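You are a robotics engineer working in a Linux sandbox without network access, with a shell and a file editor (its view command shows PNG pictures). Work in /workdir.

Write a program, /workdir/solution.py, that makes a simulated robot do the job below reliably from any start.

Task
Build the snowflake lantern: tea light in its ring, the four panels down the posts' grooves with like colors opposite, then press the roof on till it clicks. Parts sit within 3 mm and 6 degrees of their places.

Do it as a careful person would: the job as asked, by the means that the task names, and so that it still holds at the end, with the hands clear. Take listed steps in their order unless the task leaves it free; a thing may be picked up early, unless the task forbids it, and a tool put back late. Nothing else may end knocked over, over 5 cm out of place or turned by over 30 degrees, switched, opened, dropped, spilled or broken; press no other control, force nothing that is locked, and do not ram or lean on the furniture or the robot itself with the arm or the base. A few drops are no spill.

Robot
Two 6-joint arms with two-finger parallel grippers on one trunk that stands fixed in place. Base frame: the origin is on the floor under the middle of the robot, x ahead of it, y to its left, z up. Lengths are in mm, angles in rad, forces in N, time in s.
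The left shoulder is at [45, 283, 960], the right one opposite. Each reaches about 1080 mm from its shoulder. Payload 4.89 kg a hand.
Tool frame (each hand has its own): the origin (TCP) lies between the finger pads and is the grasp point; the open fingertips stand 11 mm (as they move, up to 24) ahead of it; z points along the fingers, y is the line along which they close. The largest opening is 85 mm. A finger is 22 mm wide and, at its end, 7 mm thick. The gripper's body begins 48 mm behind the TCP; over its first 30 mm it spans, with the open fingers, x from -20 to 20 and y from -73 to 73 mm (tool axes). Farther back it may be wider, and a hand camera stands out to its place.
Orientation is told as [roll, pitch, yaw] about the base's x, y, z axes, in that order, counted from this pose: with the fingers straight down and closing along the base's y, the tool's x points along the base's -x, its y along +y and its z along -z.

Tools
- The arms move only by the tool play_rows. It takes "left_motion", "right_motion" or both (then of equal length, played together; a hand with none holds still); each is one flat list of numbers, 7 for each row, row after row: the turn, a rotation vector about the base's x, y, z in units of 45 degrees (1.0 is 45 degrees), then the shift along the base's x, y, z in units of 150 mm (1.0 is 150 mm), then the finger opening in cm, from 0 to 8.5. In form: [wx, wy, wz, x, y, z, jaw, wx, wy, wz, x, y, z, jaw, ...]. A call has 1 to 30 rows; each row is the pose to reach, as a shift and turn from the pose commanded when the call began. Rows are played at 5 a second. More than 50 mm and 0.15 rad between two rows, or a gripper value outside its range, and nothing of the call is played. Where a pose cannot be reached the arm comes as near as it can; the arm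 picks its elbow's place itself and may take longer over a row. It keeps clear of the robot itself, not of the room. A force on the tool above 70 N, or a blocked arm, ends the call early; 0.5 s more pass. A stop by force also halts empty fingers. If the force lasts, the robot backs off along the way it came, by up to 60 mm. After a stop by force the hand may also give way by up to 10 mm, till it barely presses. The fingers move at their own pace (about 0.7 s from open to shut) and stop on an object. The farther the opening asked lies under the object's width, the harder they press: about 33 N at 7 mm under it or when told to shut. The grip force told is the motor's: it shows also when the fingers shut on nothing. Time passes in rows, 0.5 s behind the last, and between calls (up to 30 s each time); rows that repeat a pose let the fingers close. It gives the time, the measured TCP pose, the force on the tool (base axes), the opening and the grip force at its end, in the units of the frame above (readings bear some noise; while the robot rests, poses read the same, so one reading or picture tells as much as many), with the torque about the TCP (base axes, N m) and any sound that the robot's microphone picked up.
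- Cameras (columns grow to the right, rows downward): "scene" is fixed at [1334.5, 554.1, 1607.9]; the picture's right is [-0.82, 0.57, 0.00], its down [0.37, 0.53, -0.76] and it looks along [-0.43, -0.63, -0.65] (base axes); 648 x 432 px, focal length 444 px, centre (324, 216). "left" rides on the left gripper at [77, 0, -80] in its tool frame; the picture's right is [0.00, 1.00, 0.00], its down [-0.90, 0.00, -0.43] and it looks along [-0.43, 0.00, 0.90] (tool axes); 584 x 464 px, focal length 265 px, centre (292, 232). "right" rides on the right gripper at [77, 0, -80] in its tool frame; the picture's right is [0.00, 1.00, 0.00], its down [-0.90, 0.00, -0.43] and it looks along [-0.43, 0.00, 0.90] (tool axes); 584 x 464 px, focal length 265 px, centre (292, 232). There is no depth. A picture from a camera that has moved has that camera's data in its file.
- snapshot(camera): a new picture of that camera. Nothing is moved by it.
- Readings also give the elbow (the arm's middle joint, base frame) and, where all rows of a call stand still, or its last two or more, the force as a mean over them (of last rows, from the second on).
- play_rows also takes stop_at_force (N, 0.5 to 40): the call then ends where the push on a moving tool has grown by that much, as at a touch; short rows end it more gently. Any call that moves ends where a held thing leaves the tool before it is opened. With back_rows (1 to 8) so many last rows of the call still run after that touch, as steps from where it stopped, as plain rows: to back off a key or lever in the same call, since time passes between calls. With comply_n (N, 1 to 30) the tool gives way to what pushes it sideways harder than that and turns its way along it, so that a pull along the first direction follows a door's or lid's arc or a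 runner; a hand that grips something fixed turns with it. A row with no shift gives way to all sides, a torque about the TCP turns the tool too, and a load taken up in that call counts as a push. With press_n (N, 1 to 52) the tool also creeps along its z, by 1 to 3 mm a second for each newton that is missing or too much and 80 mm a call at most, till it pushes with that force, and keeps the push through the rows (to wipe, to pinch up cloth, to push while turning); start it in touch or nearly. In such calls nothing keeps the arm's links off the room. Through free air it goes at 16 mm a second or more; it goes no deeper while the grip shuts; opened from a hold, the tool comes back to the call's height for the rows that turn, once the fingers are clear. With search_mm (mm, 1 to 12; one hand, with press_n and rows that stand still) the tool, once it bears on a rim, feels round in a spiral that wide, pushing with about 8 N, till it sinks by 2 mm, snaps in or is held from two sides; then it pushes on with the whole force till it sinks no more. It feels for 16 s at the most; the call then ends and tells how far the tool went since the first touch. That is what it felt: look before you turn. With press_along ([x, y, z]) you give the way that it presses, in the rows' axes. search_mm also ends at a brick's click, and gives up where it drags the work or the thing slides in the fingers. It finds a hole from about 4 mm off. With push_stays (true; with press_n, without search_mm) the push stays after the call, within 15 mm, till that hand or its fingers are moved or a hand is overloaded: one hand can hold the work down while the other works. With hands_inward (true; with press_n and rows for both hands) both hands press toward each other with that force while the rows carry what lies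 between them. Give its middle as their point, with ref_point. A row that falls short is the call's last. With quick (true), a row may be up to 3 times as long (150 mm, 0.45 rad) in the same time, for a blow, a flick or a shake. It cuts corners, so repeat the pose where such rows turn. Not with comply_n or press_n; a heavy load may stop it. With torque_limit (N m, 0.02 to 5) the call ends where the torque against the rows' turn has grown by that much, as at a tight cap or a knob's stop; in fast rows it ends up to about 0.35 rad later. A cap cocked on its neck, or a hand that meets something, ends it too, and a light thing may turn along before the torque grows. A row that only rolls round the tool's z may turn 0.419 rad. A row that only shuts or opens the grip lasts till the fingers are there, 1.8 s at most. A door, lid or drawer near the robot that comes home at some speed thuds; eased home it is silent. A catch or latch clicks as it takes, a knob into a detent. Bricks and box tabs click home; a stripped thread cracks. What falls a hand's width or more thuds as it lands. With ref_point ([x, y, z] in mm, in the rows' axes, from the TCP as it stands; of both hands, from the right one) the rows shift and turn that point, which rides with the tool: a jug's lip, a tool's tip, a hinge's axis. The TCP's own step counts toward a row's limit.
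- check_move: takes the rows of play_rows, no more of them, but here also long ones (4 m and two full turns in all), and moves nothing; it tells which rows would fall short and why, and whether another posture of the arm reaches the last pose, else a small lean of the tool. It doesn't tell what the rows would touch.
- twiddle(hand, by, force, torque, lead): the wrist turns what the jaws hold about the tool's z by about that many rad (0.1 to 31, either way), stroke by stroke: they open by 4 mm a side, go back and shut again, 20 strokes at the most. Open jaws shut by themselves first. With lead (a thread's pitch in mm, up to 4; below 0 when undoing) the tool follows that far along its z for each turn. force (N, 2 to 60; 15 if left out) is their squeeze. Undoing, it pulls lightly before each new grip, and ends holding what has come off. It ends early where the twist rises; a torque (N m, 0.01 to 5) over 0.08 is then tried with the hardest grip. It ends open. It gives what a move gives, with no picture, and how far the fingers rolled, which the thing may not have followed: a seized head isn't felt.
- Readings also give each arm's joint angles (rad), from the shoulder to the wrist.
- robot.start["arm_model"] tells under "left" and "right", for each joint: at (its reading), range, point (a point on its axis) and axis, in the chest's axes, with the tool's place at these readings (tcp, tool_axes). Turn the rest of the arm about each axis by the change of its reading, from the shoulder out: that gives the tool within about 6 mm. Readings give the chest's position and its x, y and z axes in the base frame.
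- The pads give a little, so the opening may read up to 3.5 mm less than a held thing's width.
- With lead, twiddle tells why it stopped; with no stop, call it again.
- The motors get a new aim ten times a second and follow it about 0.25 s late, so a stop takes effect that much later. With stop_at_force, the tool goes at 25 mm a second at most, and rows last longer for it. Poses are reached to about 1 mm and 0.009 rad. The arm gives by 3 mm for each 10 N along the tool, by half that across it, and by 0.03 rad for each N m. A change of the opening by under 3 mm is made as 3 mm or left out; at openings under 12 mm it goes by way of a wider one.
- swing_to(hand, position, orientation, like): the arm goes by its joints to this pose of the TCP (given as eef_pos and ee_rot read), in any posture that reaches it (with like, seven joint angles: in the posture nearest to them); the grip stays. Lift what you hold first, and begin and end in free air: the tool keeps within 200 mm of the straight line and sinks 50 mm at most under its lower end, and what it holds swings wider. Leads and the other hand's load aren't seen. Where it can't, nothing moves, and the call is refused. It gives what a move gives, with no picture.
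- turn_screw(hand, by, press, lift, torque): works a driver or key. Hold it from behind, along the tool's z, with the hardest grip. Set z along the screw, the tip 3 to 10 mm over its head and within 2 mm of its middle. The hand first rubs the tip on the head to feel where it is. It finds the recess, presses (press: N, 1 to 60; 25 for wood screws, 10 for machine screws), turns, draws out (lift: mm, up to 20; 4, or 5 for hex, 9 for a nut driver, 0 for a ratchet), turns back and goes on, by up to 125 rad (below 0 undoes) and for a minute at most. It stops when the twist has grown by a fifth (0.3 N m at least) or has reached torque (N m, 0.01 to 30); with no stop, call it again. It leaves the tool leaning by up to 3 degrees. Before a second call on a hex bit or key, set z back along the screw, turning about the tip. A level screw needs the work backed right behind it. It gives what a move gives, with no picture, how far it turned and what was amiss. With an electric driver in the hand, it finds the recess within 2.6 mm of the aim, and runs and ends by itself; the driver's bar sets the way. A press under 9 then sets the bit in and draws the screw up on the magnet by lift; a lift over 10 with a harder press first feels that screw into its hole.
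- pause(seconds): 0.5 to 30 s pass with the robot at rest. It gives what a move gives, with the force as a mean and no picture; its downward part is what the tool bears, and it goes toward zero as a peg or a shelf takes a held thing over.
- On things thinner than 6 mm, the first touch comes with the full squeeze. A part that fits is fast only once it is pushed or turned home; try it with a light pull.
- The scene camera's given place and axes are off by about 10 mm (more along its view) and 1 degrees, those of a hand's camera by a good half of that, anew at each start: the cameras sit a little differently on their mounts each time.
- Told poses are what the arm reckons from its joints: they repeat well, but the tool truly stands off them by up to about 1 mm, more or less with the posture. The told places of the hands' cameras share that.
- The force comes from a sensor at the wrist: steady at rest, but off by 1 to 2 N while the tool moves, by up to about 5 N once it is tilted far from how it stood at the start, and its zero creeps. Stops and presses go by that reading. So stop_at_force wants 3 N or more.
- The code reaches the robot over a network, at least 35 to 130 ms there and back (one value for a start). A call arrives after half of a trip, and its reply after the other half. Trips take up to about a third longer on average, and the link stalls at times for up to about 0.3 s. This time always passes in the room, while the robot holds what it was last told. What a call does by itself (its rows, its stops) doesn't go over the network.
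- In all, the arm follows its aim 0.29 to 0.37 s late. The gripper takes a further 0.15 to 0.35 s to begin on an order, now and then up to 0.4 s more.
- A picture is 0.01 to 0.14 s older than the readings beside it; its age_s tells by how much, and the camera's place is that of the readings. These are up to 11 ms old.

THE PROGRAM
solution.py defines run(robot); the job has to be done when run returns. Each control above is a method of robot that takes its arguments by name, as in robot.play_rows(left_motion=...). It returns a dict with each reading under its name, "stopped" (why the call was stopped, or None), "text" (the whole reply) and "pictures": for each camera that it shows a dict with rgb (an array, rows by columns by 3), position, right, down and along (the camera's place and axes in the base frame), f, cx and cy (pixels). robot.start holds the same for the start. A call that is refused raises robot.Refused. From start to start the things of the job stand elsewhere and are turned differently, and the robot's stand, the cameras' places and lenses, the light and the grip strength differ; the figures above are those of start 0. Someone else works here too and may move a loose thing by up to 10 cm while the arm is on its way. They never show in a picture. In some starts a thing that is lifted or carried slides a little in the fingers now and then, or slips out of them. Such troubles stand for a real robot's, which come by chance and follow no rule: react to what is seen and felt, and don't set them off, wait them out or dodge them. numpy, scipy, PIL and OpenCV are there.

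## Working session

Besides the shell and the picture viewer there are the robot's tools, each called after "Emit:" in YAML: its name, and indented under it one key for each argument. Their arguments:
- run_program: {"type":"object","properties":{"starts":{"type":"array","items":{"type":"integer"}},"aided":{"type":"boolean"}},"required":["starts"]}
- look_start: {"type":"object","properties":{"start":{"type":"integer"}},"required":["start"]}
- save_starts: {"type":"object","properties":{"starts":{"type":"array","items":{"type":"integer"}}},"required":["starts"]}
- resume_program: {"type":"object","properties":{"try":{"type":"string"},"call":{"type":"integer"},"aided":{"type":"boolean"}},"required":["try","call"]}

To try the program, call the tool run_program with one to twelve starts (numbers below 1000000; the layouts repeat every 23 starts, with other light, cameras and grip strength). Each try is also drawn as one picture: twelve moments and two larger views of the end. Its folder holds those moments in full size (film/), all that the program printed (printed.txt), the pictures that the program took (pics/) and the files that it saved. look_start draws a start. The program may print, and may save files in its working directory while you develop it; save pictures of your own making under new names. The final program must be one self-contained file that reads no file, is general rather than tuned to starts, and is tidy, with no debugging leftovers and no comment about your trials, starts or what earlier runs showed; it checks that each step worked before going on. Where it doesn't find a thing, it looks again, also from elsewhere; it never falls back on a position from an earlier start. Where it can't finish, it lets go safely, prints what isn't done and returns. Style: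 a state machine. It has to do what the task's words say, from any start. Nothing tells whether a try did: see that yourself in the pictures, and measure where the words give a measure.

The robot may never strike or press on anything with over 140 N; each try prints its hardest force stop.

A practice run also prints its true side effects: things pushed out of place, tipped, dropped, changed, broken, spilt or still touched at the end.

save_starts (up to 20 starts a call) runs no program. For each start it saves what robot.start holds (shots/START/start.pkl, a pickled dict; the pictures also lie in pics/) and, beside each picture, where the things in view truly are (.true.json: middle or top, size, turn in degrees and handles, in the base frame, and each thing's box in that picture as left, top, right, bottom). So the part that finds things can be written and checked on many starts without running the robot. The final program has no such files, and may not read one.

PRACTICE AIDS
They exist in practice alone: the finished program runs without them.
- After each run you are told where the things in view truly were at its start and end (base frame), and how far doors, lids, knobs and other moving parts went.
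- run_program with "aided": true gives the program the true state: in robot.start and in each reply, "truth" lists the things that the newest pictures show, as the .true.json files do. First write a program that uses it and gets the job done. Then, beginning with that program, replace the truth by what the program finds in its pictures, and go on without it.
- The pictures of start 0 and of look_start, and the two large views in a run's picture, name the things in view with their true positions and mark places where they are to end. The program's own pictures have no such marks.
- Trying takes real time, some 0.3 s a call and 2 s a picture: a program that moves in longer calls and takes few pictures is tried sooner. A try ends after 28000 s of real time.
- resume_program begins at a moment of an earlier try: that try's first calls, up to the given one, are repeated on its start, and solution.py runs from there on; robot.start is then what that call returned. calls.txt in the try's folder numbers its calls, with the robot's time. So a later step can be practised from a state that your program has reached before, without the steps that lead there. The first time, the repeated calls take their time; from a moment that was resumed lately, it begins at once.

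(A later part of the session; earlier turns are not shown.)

View /workdir/v/scenes0.png

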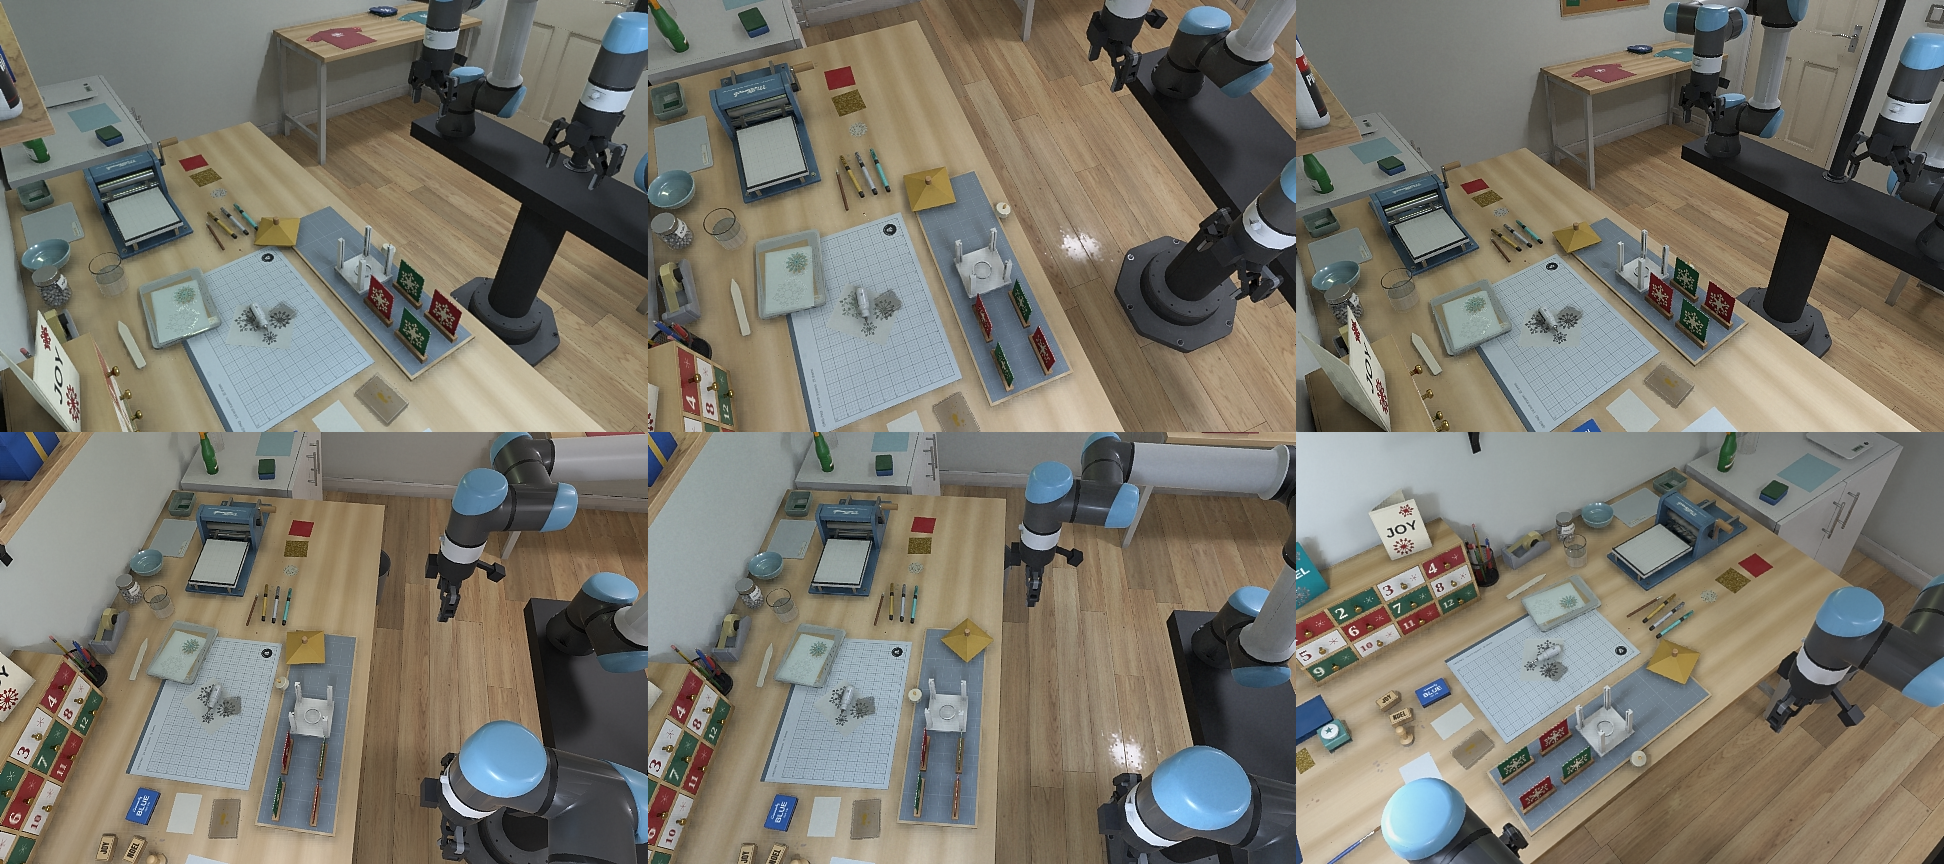

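View /workdir/v/scenes1.png

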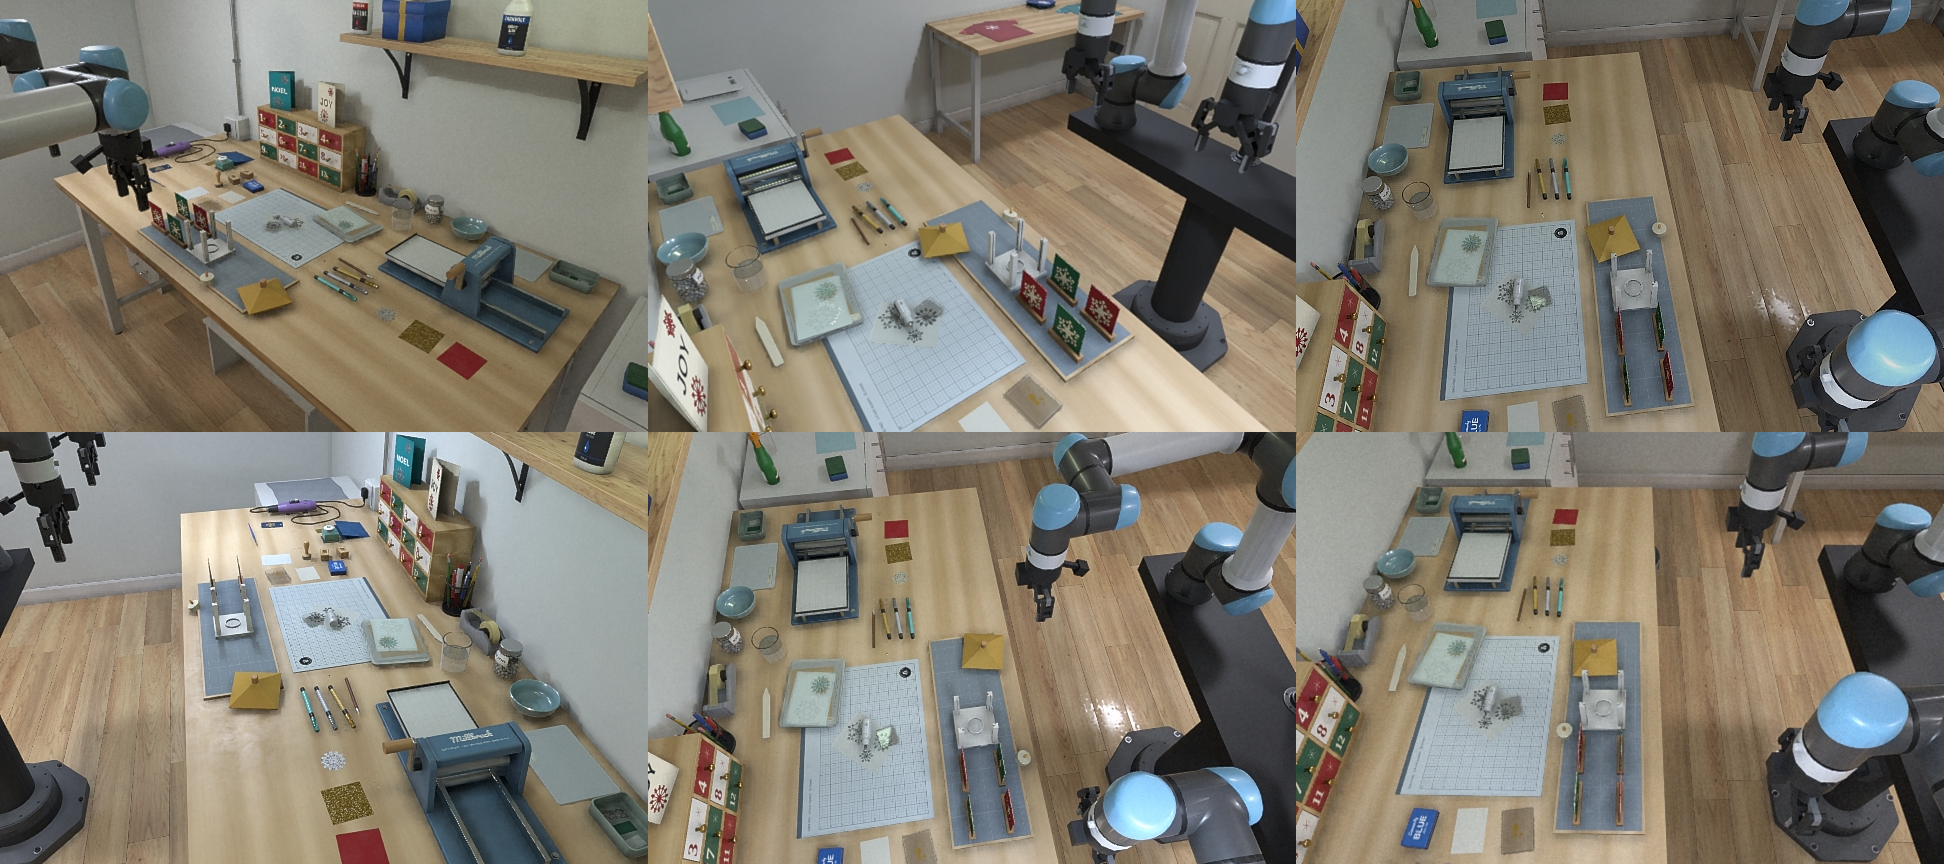

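View /workdir/v/scenes2.png

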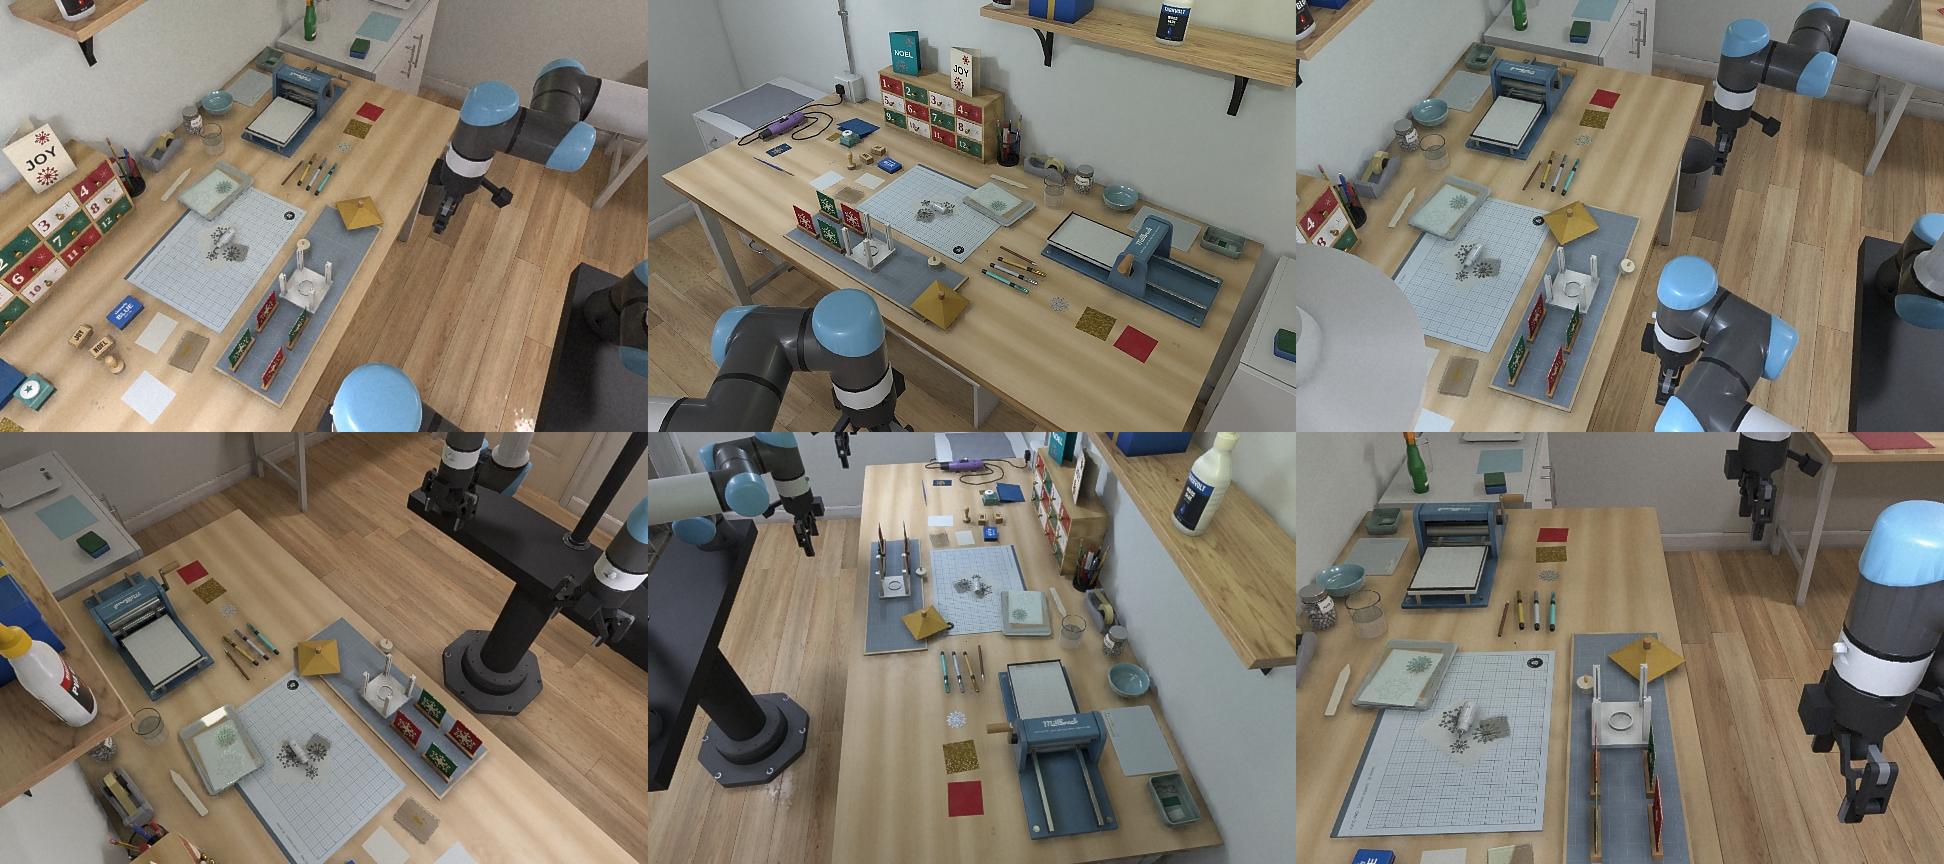

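View /workdir/v/scenes3.png

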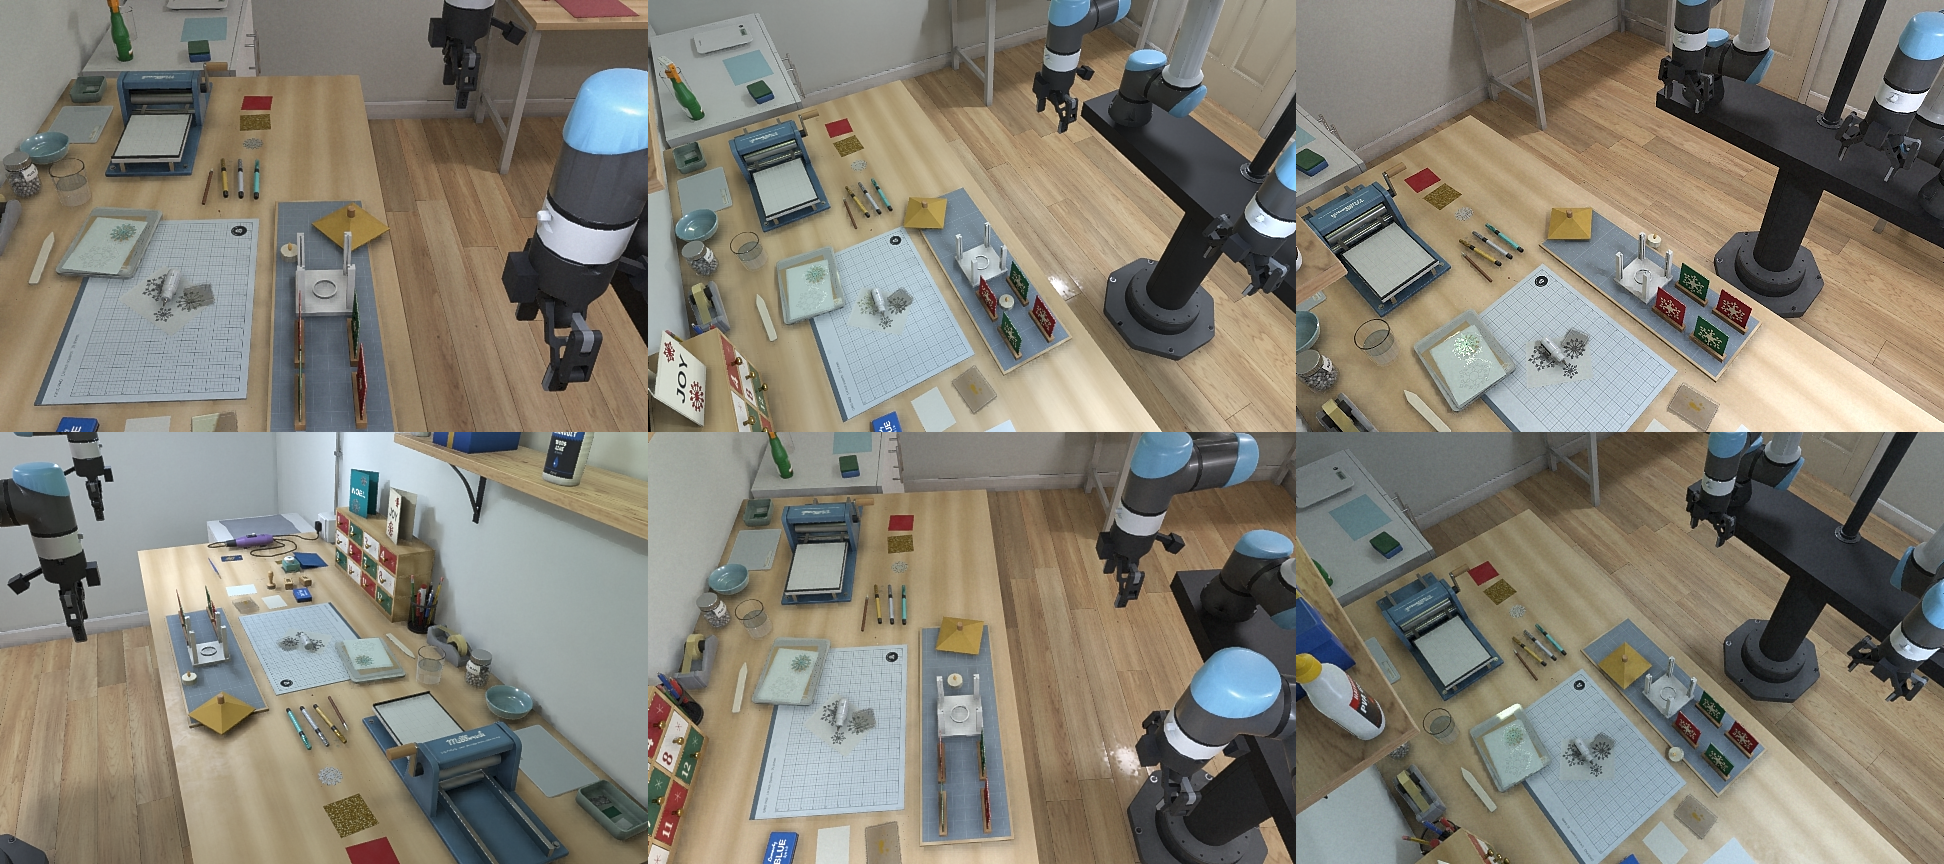

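```bash
cd /workdir; mkdir -p dev; cat > dev/kin.py <<'EOF'
import numpy as np, pickle
from scipy.spatial.transform import Rotation as Rot
from scipy.optimize import least_squares
R0=np.diag([-1.,1.,-1.])
def fk(m,q,chest=np.array([0,0,960.])):
    R=np.eye(3); t=np.zeros(3)
    for a,p,d in zip(m['axis'],m['point'],np.array(q)-np.array(m['at'])):
        a=np.array(a); p=np.array(p)
        if not a.any(): continue
        r=Rot.from_rotvec(a/np.linalg.norm(a)*d).as_matrix()
        t=t+R@(p-r@p); R=R@r
    return R@np.array(m['tcp'])+t+chest, R@np.array(m['tool_axes']).T
def ik(m,p,R,q0=None):
    q0=np.array(m['at'] if q0 is None else q0)
    idx=[0,1,3,4,5,6]; rg=np.array(m['range'])[idx]
    def f(x):
        q=q0.copy(); q[idx]=x
        pp,RR=fk(m,q)
        return np.r_[pp-p,300*Rot.from_matrix(RR@R.T).as_rotvec()]
    r=least_squares(f,q0[idx],bounds=(rg[:,0],rg[:,1]))
    q=q0.copy(); q[idx]=r.x
    return q,np.linalg.norm(r.fun)
if __name__=='__main__':
    s=pickle.load(open('shots/0/start.pkl','rb'))
    np.set_printoptions(precision=2,suppress=True,linewidth=150)
    for arm in ['left','right']:
        m=s['arm_model'][arm]
        for z in [830,900,1010,1060]:
            out=[]
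            for y in [-450,-300,-150,-100,-50,-36,0,50,114,200,300]:
                lo,hi=500,1100
                for _ in range(9):
                    mid=(lo+hi)/2
                    q,e=ik(m,np.array([mid,y,z]),R0)
                    if e<0.3: lo=mid
                    else: hi=mid
                out.append((y,round(lo)))
            print(arm,z,out)
EOF
python3 dev/kin.py
```

```text
left 830 [(-450, 500), (-300, 631), (-150, 781), (-100, 818), (-50, 849), (-36, 857), (0, 877), (50, 901), (114, 927), (200, 952), (300, 971)]
left 900 [(-450, 500), (-300, 610), (-150, 765), (-100, 802), (-50, 835), (-36, 843), (0, 863), (50, 887), (114, 912), (200, 939), (300, 958)]
left 1010 [(-450, 500), (-300, 554), (-150, 721), (-100, 761), (-50, 796), (-36, 805), (0, 826), (50, 850), (114, 877), (200, 905), (300, 925)]
left 1060 [(-450, 500), (-300, 516), (-150, 693), (-100, 736), (-50, 771), (-36, 780), (0, 801), (50, 828), (114, 855), (200, 883), (300, 904)]
right 830 [(-450, 978), (-300, 971), (-150, 938), (-100, 921), (-50, 901), (-36, 895), (0, 877), (50, 849), (114, 808), (200, 738), (300, 631)]
right 900 [(-450, 965), (-300, 958), (-150, 925), (-100, 908), (-50, 887), (-36, 881), (0, 863), (50, 835), (114, 792), (200, 721), (300, 610)]
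right 1010 [(-450, 932), (-300, 924), (-150, 890), (-100, 873), (-50, 850), (-36, 845), (0, 826), (50, 795), (114, 751), (200, 675), (300, 554)]
right 1060 [(-450, 911), (-300, 904), (-150, 868), (-100, 850), (-50, 828), (-36, 821), (0, 801), (50, 771), (114, 724), (200, 645), (300, 516)]
```

```bash
cd /workdir; cat > dev/base.py <<'EOF'
import numpy as np, pickle, cv2
from scipy.spatial.transform import Rotation as Rot
R0=np.diag([-1.,1.,-1.])
np.set_printoptions(precision=2,suppress=True,linewidth=170)
def ori(roll,pitch,yaw): return Rot.from_euler('xyz',[roll,pitch,yaw]).as_matrix()@R0
def rz(d): return Rot.from_euler('z',d,degrees=True).as_matrix()
def ry(d): return Rot.from_euler('y',d,degrees=True).as_matrix()
def rx(d): return Rot.from_euler('x',d,degrees=True).as_matrix()
class X:
    def __init__(s,robot):
        s.r=robot; s.last=robot.start; s.n=0
        s.cmd={a:s.pose(a) for a in ('left','right')}
        s.jaw={a:s.last[a+'_grip_width'] for a in ('left','right')}
    def pose(s,a): return np.array(s.last[a+'_eef_pos']),ori(*s.last[a+'_ee_rot'])
    def sync(s,a): s.cmd[a]=s.pose(a)
    def go(s,a,p=None,R=None,jaw=None,step=45,hold=0,**kw):
        p0,Rr=s.cmd[a]
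        p=p0 if p is None else np.array(p,float); R=Rr if R is None else R
        if jaw is not None: s.jaw[a]=jaw
        w=Rot.from_matrix(R@Rr.T).as_rotvec(); d=p-p0
        n=int(max(1,np.ceil(np.linalg.norm(d)/step),np.ceil(np.linalg.norm(w)/0.14)))
        rows=[]
        for i in list(range(1,n+1))+[n]*hold:
            rows+=list(w*i/n/(np.pi/4))+list(d*i/n/150)+[min(8.5,s.jaw[a]/10)]
        s.last=s.r.play_rows(**{a+'_motion':[float(x) for x in rows]},**kw)
        s.cmd[a]=(p,R)
        pm,Rm=s.pose(a)
        print(a,'t',s.last['t'],'cmd',p,'err',pm-p,np.degrees(Rot.from_matrix(Rm@R.T).as_rotvec()),'F',s.last[a+'_force'],'T',s.last[a+'_wrist_torque'],'w',s.last[a+'_grip_width'],s.last[a+'_grip_force'],'stop',s.last['stopped'],list(s.last.get('pictures',{}) or {}))
        if s.last['stopped']: s.sync(a)
        return s.last
    def snap(s,c,name=None):
        r=s.r.snapshot(camera=c)
        d=dict(r); s.n+=1
        d['state']={k:v for k,v in s.last.items() if k not in('pictures',)}
        name=name or f's{s.n:02d}'
        pickle.dump(d,open(name+'.pkl','wb'))
        return r
EOF
cat dev/base.py > solution.py; cat >> solution.py <<'EOF'
def run(robot):
    x=X(robot)
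    B=np.array([738,-150,916.])
    a='right'
    x.go(a,[650,-150,1060],R0)
    print(x.last['text'])
    r=x.snap(a); print(r['text']); print(r.keys())
    x.go(a,B+[0,0,80],R0); x.snap(a)
    x.go(a,B+[40,0,30],R0); x.snap(a)
    x.go(a,B+[40,0,30],R0,jaw=0,hold=4); x.snap(a)
    x.go(a,B+[33,44,30],R0); x.snap(a)
    x.go(a,B+[115,44,30],R0); x.snap(a)
    x.go(a,B+[0,0,50],rz(90)@R0); x.snap(a)
    x.go(a,B+[-44,30,30],rz(90)@R0); x.snap(a)
    x.go(a,B+[-44,110,30],rz(90)@R0); x.snap(a)
    x.go(a,[700,-330,960],R0,jaw=85); x.snap(a)
    x.go(a,[679,-328,900],R0); x.snap(a)
    x.go(a,[800,-253,900],R0); x.snap(a)
    x.go(a,[800,-253,865],R0); x.snap(a)
    x.go(a,[800,-253,1000],R0);
    x.go(a,[600,-400,1100],R0);
    a='left'
    x.go(a,[600,20,1000],R0); x.snap(a)
    x.go(a,[600,20,900],ry(-30)@R0); x.snap(a)
    x.go(a,[600,-130,900],ry(-30)@R0); x.snap(a)
    x.go(a,[620,-150,860],ry(-40)@R0); x.snap(a)
EOF
```

```text
(no output)
```

Emit:
run_program:
  starts: [17]
  aided: true

```text
start 17: the program ran to its end; ended at 36 s after 36 calls; force stops 0; side effects: none; picture: runs/004_start17/film.png
truly, at the start (base frame, mm): battery tea light middle [800.0, -253.0, 826.0], turned 81.0 degrees; red lantern panel middle [694.0, 72.0, 856.0], turned -90.0 degrees; green lantern panel middle [782.0, 72.0, 856.0], turned -90.0 degrees; red lantern panel middle [782.0, -36.0, 856.0], turned -90.0 degrees; green lantern panel middle [694.0, -36.0, 856.0], turned -90.0 degrees; lantern roof middle [679.0, -328.0, 837.0], turned 37.0 degrees; lantern base middle [738.0, -150.0, 862.0], turned -90.0 degrees; lantern project board middle [738.0, -150.0, 812.0], turned -90.0 degrees
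truly, at the end (base frame, mm): battery tea light middle [800.0, -253.0, 826.0], turned 81.0 degrees; red lantern panel middle [694.0, 72.0, 856.0], turned -90.0 degrees; green lantern panel middle [782.0, 72.0, 856.0], turned -90.0 degrees; red lantern panel middle [782.0, -36.0, 856.0], turned -90.0 degrees; green lantern panel middle [694.0, -36.0, 856.0], turned -90.0 degrees; lantern roof middle [679.0, -328.0, 837.0], turned 37.0 degrees; lantern base middle [738.0, -150.0, 862.0], turned -90.0 degrees; lantern project board middle [738.0, -150.0, 812.0], turned -90.0 degrees; small acrylic block middle [962.0, -158.0, 809.0], turned -75.0 degrees; medium silver snowflake middle [977.0, -148.0, 804.0], turned -88.0 degrees; fine-tip glue bottle middle [1014.0, -178.0, 816.0], turned -5.0 degrees; glue nozzle middle [1017.0, -138.0, 816.0], turned -5.0 degrees; large acrylic block middle [905.0, 125.0, 806.0], turned -82.0 degrees; white card panel middle [1018.0, -155.0, 804.0], turned -129.0 degrees; small silver snowflake middle [1019.0, -117.0, 804.0], turned -67.0 degrees; grid paper pad middle [1024.0, -161.0, 802.0], turned -90.0 degrees
t 4.8 cmd [ 738. -150.  996.] err [-0.2  0.1  0. ] [0. 0. 0.] F [-0.4, 0.2, 0.4] T [-0.01, -0.05, 0.01] w 85.2 0.0 stop None []
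right t 6.0 cmd [ 778. -150.  946.] err [-0.3 -0.6  1. ] [0.   0.11 0.  ] F [-0.1, 0.5, 0.3] T [-0.07, -0.01, 0.0] w 85.2 0.2 stop None []
right t 8.9 cmd [ 778. -150.  946.] err [-0.4 -0.6  0.6] [0. 0. 0.] F [0.2, 0.0, 0.2] T [0.0, 0.03, 0.0] w 0.0 23.1 stop None []
right t 9.9 cmd [ 771. -106.  946.] err [-0.2 -0.1 -0.2] [-0.11  0.    0.  ] F [0.8, 0.1, -0.3] T [-0.03, 0.11, 0.0] w 0.0 23.0 stop None []
right t 11.3 cmd [ 853. -106.  946.] err [ 0.2  0.1 -0.1] [0.   0.11 0.  ] F [0.0, 0.2, 0.0] T [-0.02, -0.01, 0.0] w 0.0 22.8 stop None []
right t 14.5 cmd [ 738. -150.  966.] err [-0.5  0.4  0.1] [0.23 0.   0.07] F [-0.2, 0.4, 0.0] T [-0.04, -0.02, -0.01] w 0.0 23.1 stop None []
right t 15.7 cmd [ 694. -120.  946.] err [0.4 0.  0.3] [ 0.11 -0.11  0.01] F [-0.1, -0.2, 0.2] T [0.04, -0.02, 0.0] w 0.0 23.5 stop None []
right t 17.0 cmd [694. -40. 946.] err [-0.3  0.1  0.7] [ 0.   0.  -0.1] F [0.2, -0.5, 0.2] T [0.06, 0.03, 0.0] w 0.0 22.9 stop None []
right t 20.2 cmd [ 700. -330.  960.] err [-0.2  0.2  0.8] [ 0.23  0.23 -0.  ] F [-0.3, 0.4, 0.5] T [-0.05, -0.04, 0.0] w 84.8 0.1 stop None []
right t 21.4 cmd [ 679. -328.  900.] err [-0.3  0.4  0.7] [0.11 0.11 0.06] F [0.3, 0.3, 0.2] T [-0.04, 0.06, 0.0] w 84.8 0.1 stop None []
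right t 23.1 cmd [ 800. -253.  900.] err [-0.2  0.4 -0.2] [-0.    0.29  0.06] F [-0.3, -0.1, 0.2] T [0.02, -0.05, 0.01] w 84.8 0.1 stop None []
right t 24.1 cmd [ 800. -253.  865.] err [-0.1  0.1 -0.4] [0.11 0.17 0.06] F [-0.2, 0.4, 0.2] T [-0.05, -0.01, 0.01] w 84.8 0.0 stop None []
right t 25.5 cmd [ 800. -253. 1000.] err [-0.3 -0.1  0.4] [0.11 0.11 0.11] F [-0.2, 0.0, -0.3] T [-0.01, -0.02, -0.01] w 84.8 0.1 stop None []
right t 27.4 cmd [ 600. -400. 1100.] err [-0.7  0.1 -0.1] [ 0.29 -0.11  0.11] F [0.1, -0.1, 0.2] T [-0.01, 0.03, 0.0] w 84.8 0.1 stop None []
left t 30.0 cmd [ 600.   20. 1000.] err [ 0.3  0.7 -0.1] [0. 0. 0.] F [0.4, 0.3, 0.5] T [-0.05, 0.05, -0.01] w 85.2 0.0 stop None []
left t 31.7 cmd [600.  20. 900.] err [ 0.1  0.5 -0.1] [-0.1   0.09 -0.06] F [0.6, -1.3, -0.2] T [0.18, 0.06, 0.16] w 85.2 0.0 stop None []
left t 33.5 cmd [ 600. -130.  900.] err [ 0.1  0.8 -0.1] [ 0.1  -0.02  0.06] F [0.7, -0.6, -0.3] T [0.07, 0.08, 0.11] w 85.2 0.0 stop None []
left t 35.6 cmd [ 620. -150.  860.] err [ 0.1  0.7 -0.5] [-0.26  0.12  0.01] F [0.6, -0.9, -0.1] T [0.09, 0.07, 0.18] w 85.2 0.1 stop None []
```

```bash
cd /workdir; ls -R runs/004_start17; head -60 runs/004_start17/printed.txt; cat runs/004_start17/calls.txt | head
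```

```text
runs/004_start17:
calls.txt
film
film.png
pics
printed.txt
s01.pkl
s02.pkl
s03.pkl
s04.pkl
s05.pkl
s06.pkl
s07.pkl
s08.pkl
s09.pkl
s10.pkl
s11.pkl
s12.pkl
s13.pkl
s14.pkl
s15.pkl
s16.pkl
s17.pkl
solution.py

runs/004_start17/film:
00_0s.png
01_6s.png
02_6s.png
03_11s.png
04_17s.png
05_17s.png
06_23s.png
07_23s.png
08_30s.png
09_36s.png
10_36s.png
11_36s.png

runs/004_start17/pics:
000_left.json
000_left.png
000_right.json
000_right.png
000_scene.json
000_scene.png
002_right.json
002_right.png
004_right.json
004_right.png
007_right.json
007_right.png
009_right.json
009_right.png
011_right.json
011_right.png
014_right.json
014_right.png
016_right.json
016_right.png
018_right.json
018_right.png
021_right.json
021_right.png
023_right.json
023_right.png
025_right.json
025_right.png
028_right.json
028_right.png
030_right.json
030_right.png
035_left.json
035_left.png
037_left.json
037_left.png
039_left.json
039_left.png
042_left.json
042_left.png
right t 2.5 cmd [ 650. -150. 1060.] err [-0.5 -1.1  0.6] [0. 0. 0.] F [0.1, 0.0, -0.1] T [-0.02, 0.01, 0.01] w 85.2 0.0 stop None []
t: 2.5
left_eef_pos: [526.2, 193.0, 1086.2]
left_ee_rot: [0.0, 0.0, 0.0]
left_force: [0.4, 0.5, 0.7]
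left_wrist_torque: [-0.08, 0.05, -0.01]
left_grip_width: 85.2
left_grip_force: 0.0
left_joint angles: [0.192, 0.031, 0.0, 1.684, 1.716, 1.571, 0.192]
left_elbow: [72.1, 410.9, 1385.0]
right_eef_pos: [649.5, -151.1, 1060.6]
right_ee_rot: [0.0, 0.0, 0.0]
right_force: [0.1, 0.0, -0.1]
right_wrist_torque: [-0.02, 0.01, 0.01]
right_grip_width: 85.2
right_grip_force: 0.0
right_joint angles: [0.22, 0.351, 0.0, 1.365, 1.716, 1.571, 0.22]
right_elbow: [200.9, -381.0, 1359.1]
right joints allow a turn about the tool's z of: [2.793, -3.142]
chest position: [-0.1, -0.1, 960.0]
chest axes: [[1.0, 0.0, 0.0], [0.0, 1.0, 0.0], [0.0, 0.0, 1.0]]
taken
dict_keys(['stopped', 'text', 'taken', 'truth', 'pictures'])
right t 4.8 cmd [ 738. -150.  996.] err [-0.2  0.1  0. ] [0. 0. 0.] F [-0.4, 0.2, 0.4] T [-0.01, -0.05, 0.01] w 85.2 0.0 stop None []
right t 6.0 cmd [ 778. -150.  946.] err [-0.3 -0.6  1. ] [0.   0.11 0.  ] F [-0.1, 0.5, 0.3] T [-0.07, -0.01, 0.0] w 85.2 0.2 stop None []
right t 8.9 cmd [ 778. -150.  946.] err [-0.4 -0.6  0.6] [0. 0. 0.] F [0.2, 0.0, 0.2] T [0.0, 0.03, 0.0] w 0.0 23.1 stop None []
right t 9.9 cmd [ 771. -106.  946.] err [-0.2 -0.1 -0.2] [-0.11  0.    0.  ] F [0.8, 0.1, -0.3] T [-0.03, 0.11, 0.0] w 0.0 23.0 stop None []
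right t 11.3 cmd [ 853. -106.  946.] err [ 0.2  0.1 -0.1] [0.   0.11 0.  ] F [0.0, 0.2, 0.0] T [-0.02, -0.01, 0.0] w 0.0 22.8 stop None []
right t 14.5 cmd [ 738. -150.  966.] err [-0.5  0.4  0.1] [0.23 0.   0.07] F [-0.2, 0.4, 0.0] T [-0.04, -0.02, -0.01] w 0.0 23.1 stop None []
right t 15.7 cmd [ 694. -120.  946.] err [0.4 0.  0.3] [ 0.11 -0.11  0.01] F [-0.1, -0.2, 0.2] T [0.04, -0.02, 0.0] w 0.0 23.5 stop None []
right t 17.0 cmd [694. -40. 946.] err [-0.3  0.1  0.7] [ 0.   0.  -0.1] F [0.2, -0.5, 0.2] T [0.06, 0.03, 0.0] w 0.0 22.9 stop None []
right t 20.2 cmd [ 700. -330.  960.] err [-0.2  0.2  0.8] [ 0.23  0.23 -0.  ] F [-0.3, 0.4, 0.5] T [-0.05, -0.04, 0.0] w 84.8 0.1 stop None []
right t 21.4 cmd [ 679. -328.  900.] err [-0.3  0.4  0.7] [0.11 0.11 0.06] F [0.3, 0.3, 0.2] T [-0.04, 0.06, 0.0] w 84.8 0.1 stop None []
right t 23.1 cmd [ 800. -253.  900.] err [-0.2  0.4 -0.2] [-0.    0.29  0.06] F [-0.3, -0.1, 0.2] T [0.02, -0.05, 0.01] w 84.8 0.1 stop None []
right t 24.1 cmd [ 800. -253.  865.] err [-0.1  0.1 -0.4] [0.11 0.17 0.06] F [-0.2, 0.4, 0.2] T [-0.05, -0.01, 0.01] w 84.8 0.0 stop None []
right t 25.5 cmd [ 800. -253. 1000.] err [-0.3 -0.1  0.4] [0.11 0.11 0.11] F [-0.2, 0.0, -0.3] T [-0.01, -0.02, -0.01] w 84.8 0.1 stop None []
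right t 27.4 cmd [ 600. -400. 1100.] err [-0.7  0.1 -0.1] [ 0.29 -0.11  0.11] F [0.1, -0.1, 0.2] T [-0.01, 0.03, 0.0] w 84.8 0.1 stop None []
left t 30.0 cmd [ 600.   20. 1000.] err [ 0.3  0.7 -0.1] [0. 0. 0.] F [0.4, 0.3, 0.5] T [-0.05, 0.05, -0.01] w 85.2 0.0 stop None []
left t 31.7 cmd [600.  20. 900.] err [ 0.1  0.5 -0.1] [-0.1   0.09 -0.06] F [0.6, -1.3, -0.2] T [0.18, 0.06, 0.16] w 85.2 0.0 stop None []
left t 33.5 cmd [ 600. -130.  900.] err [ 0.1  0.8 -0.1] [ 0.1  -0.02  0.06] F [0.7, -0.6, -0.3] T [0.07, 0.08, 0.11] w 85.2 0.0 stop None []
left t 35.6 cmd [ 620. -150.  860.] err [ 0.1  0.7 -0.5] [-0.26  0.12  0.01] F [0.6, -0.9, -0.1] T [0.09, 0.07, 0.18] w 85.2 0.1 stop None []
1 2.5 s play_rows
2 2.6 s snapshot
3 4.8 s play_rows
4 4.9 s snapshot
5 6.0 s play_rows
6 6.2 s snapshot
7 8.9 s play_rows
8 9.0 s snapshot
9 9.9 s play_rows
10 10.0 s snapshot
```

```bash
cd /workdir; cat > dev/mont.py <<'EOF'
import sys,cv2,numpy as np
out=sys.argv[1]; cols=int(sys.argv[2]); sc=float(sys.argv[3]); fs=sys.argv[4:]
ims=[]
for f in fs:
    crop=None
    if ':' in f:
        f,c=f.split(':'); crop=[int(v) for v in c.split(',')]
    im=cv2.imread(f)
    if crop: im=im[crop[1]:crop[3],crop[0]:crop[2]]
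    im=cv2.resize(im,None,fx=sc,fy=sc,interpolation=cv2.INTER_CUBIC if sc>=1 else cv2.INTER_AREA)
    cv2.putText(im,f.split('/')[-1],(3,14),0,0.45,(0,255,255),1)
    ims.append(im)
h=max(i.shape[0] for i in ims); w=max(i.shape[1] for i in ims)
ims=[cv2.copyMakeBorder(i,0,h-i.shape[0],0,w-i.shape[1],0) for i in ims]
while len(ims)%cols: ims.append(ims[0]*0)
cv2.imwrite(out,np.vstack([np.hstack(ims[i:i+cols]) for i in range(0,len(ims),cols)]))
EOF
P=runs/004_start17/pics; python3 dev/mont.py v/a.png 3 1 $P/00[2479]_right.png $P/01[1468]_right.png $P/021_right.png;  python3 dev/mont.py v/b.png 3 1 $P/02[358]_right.png $P/030_right.png $P/0[34]*_left.png
```

```text
(no output)
```

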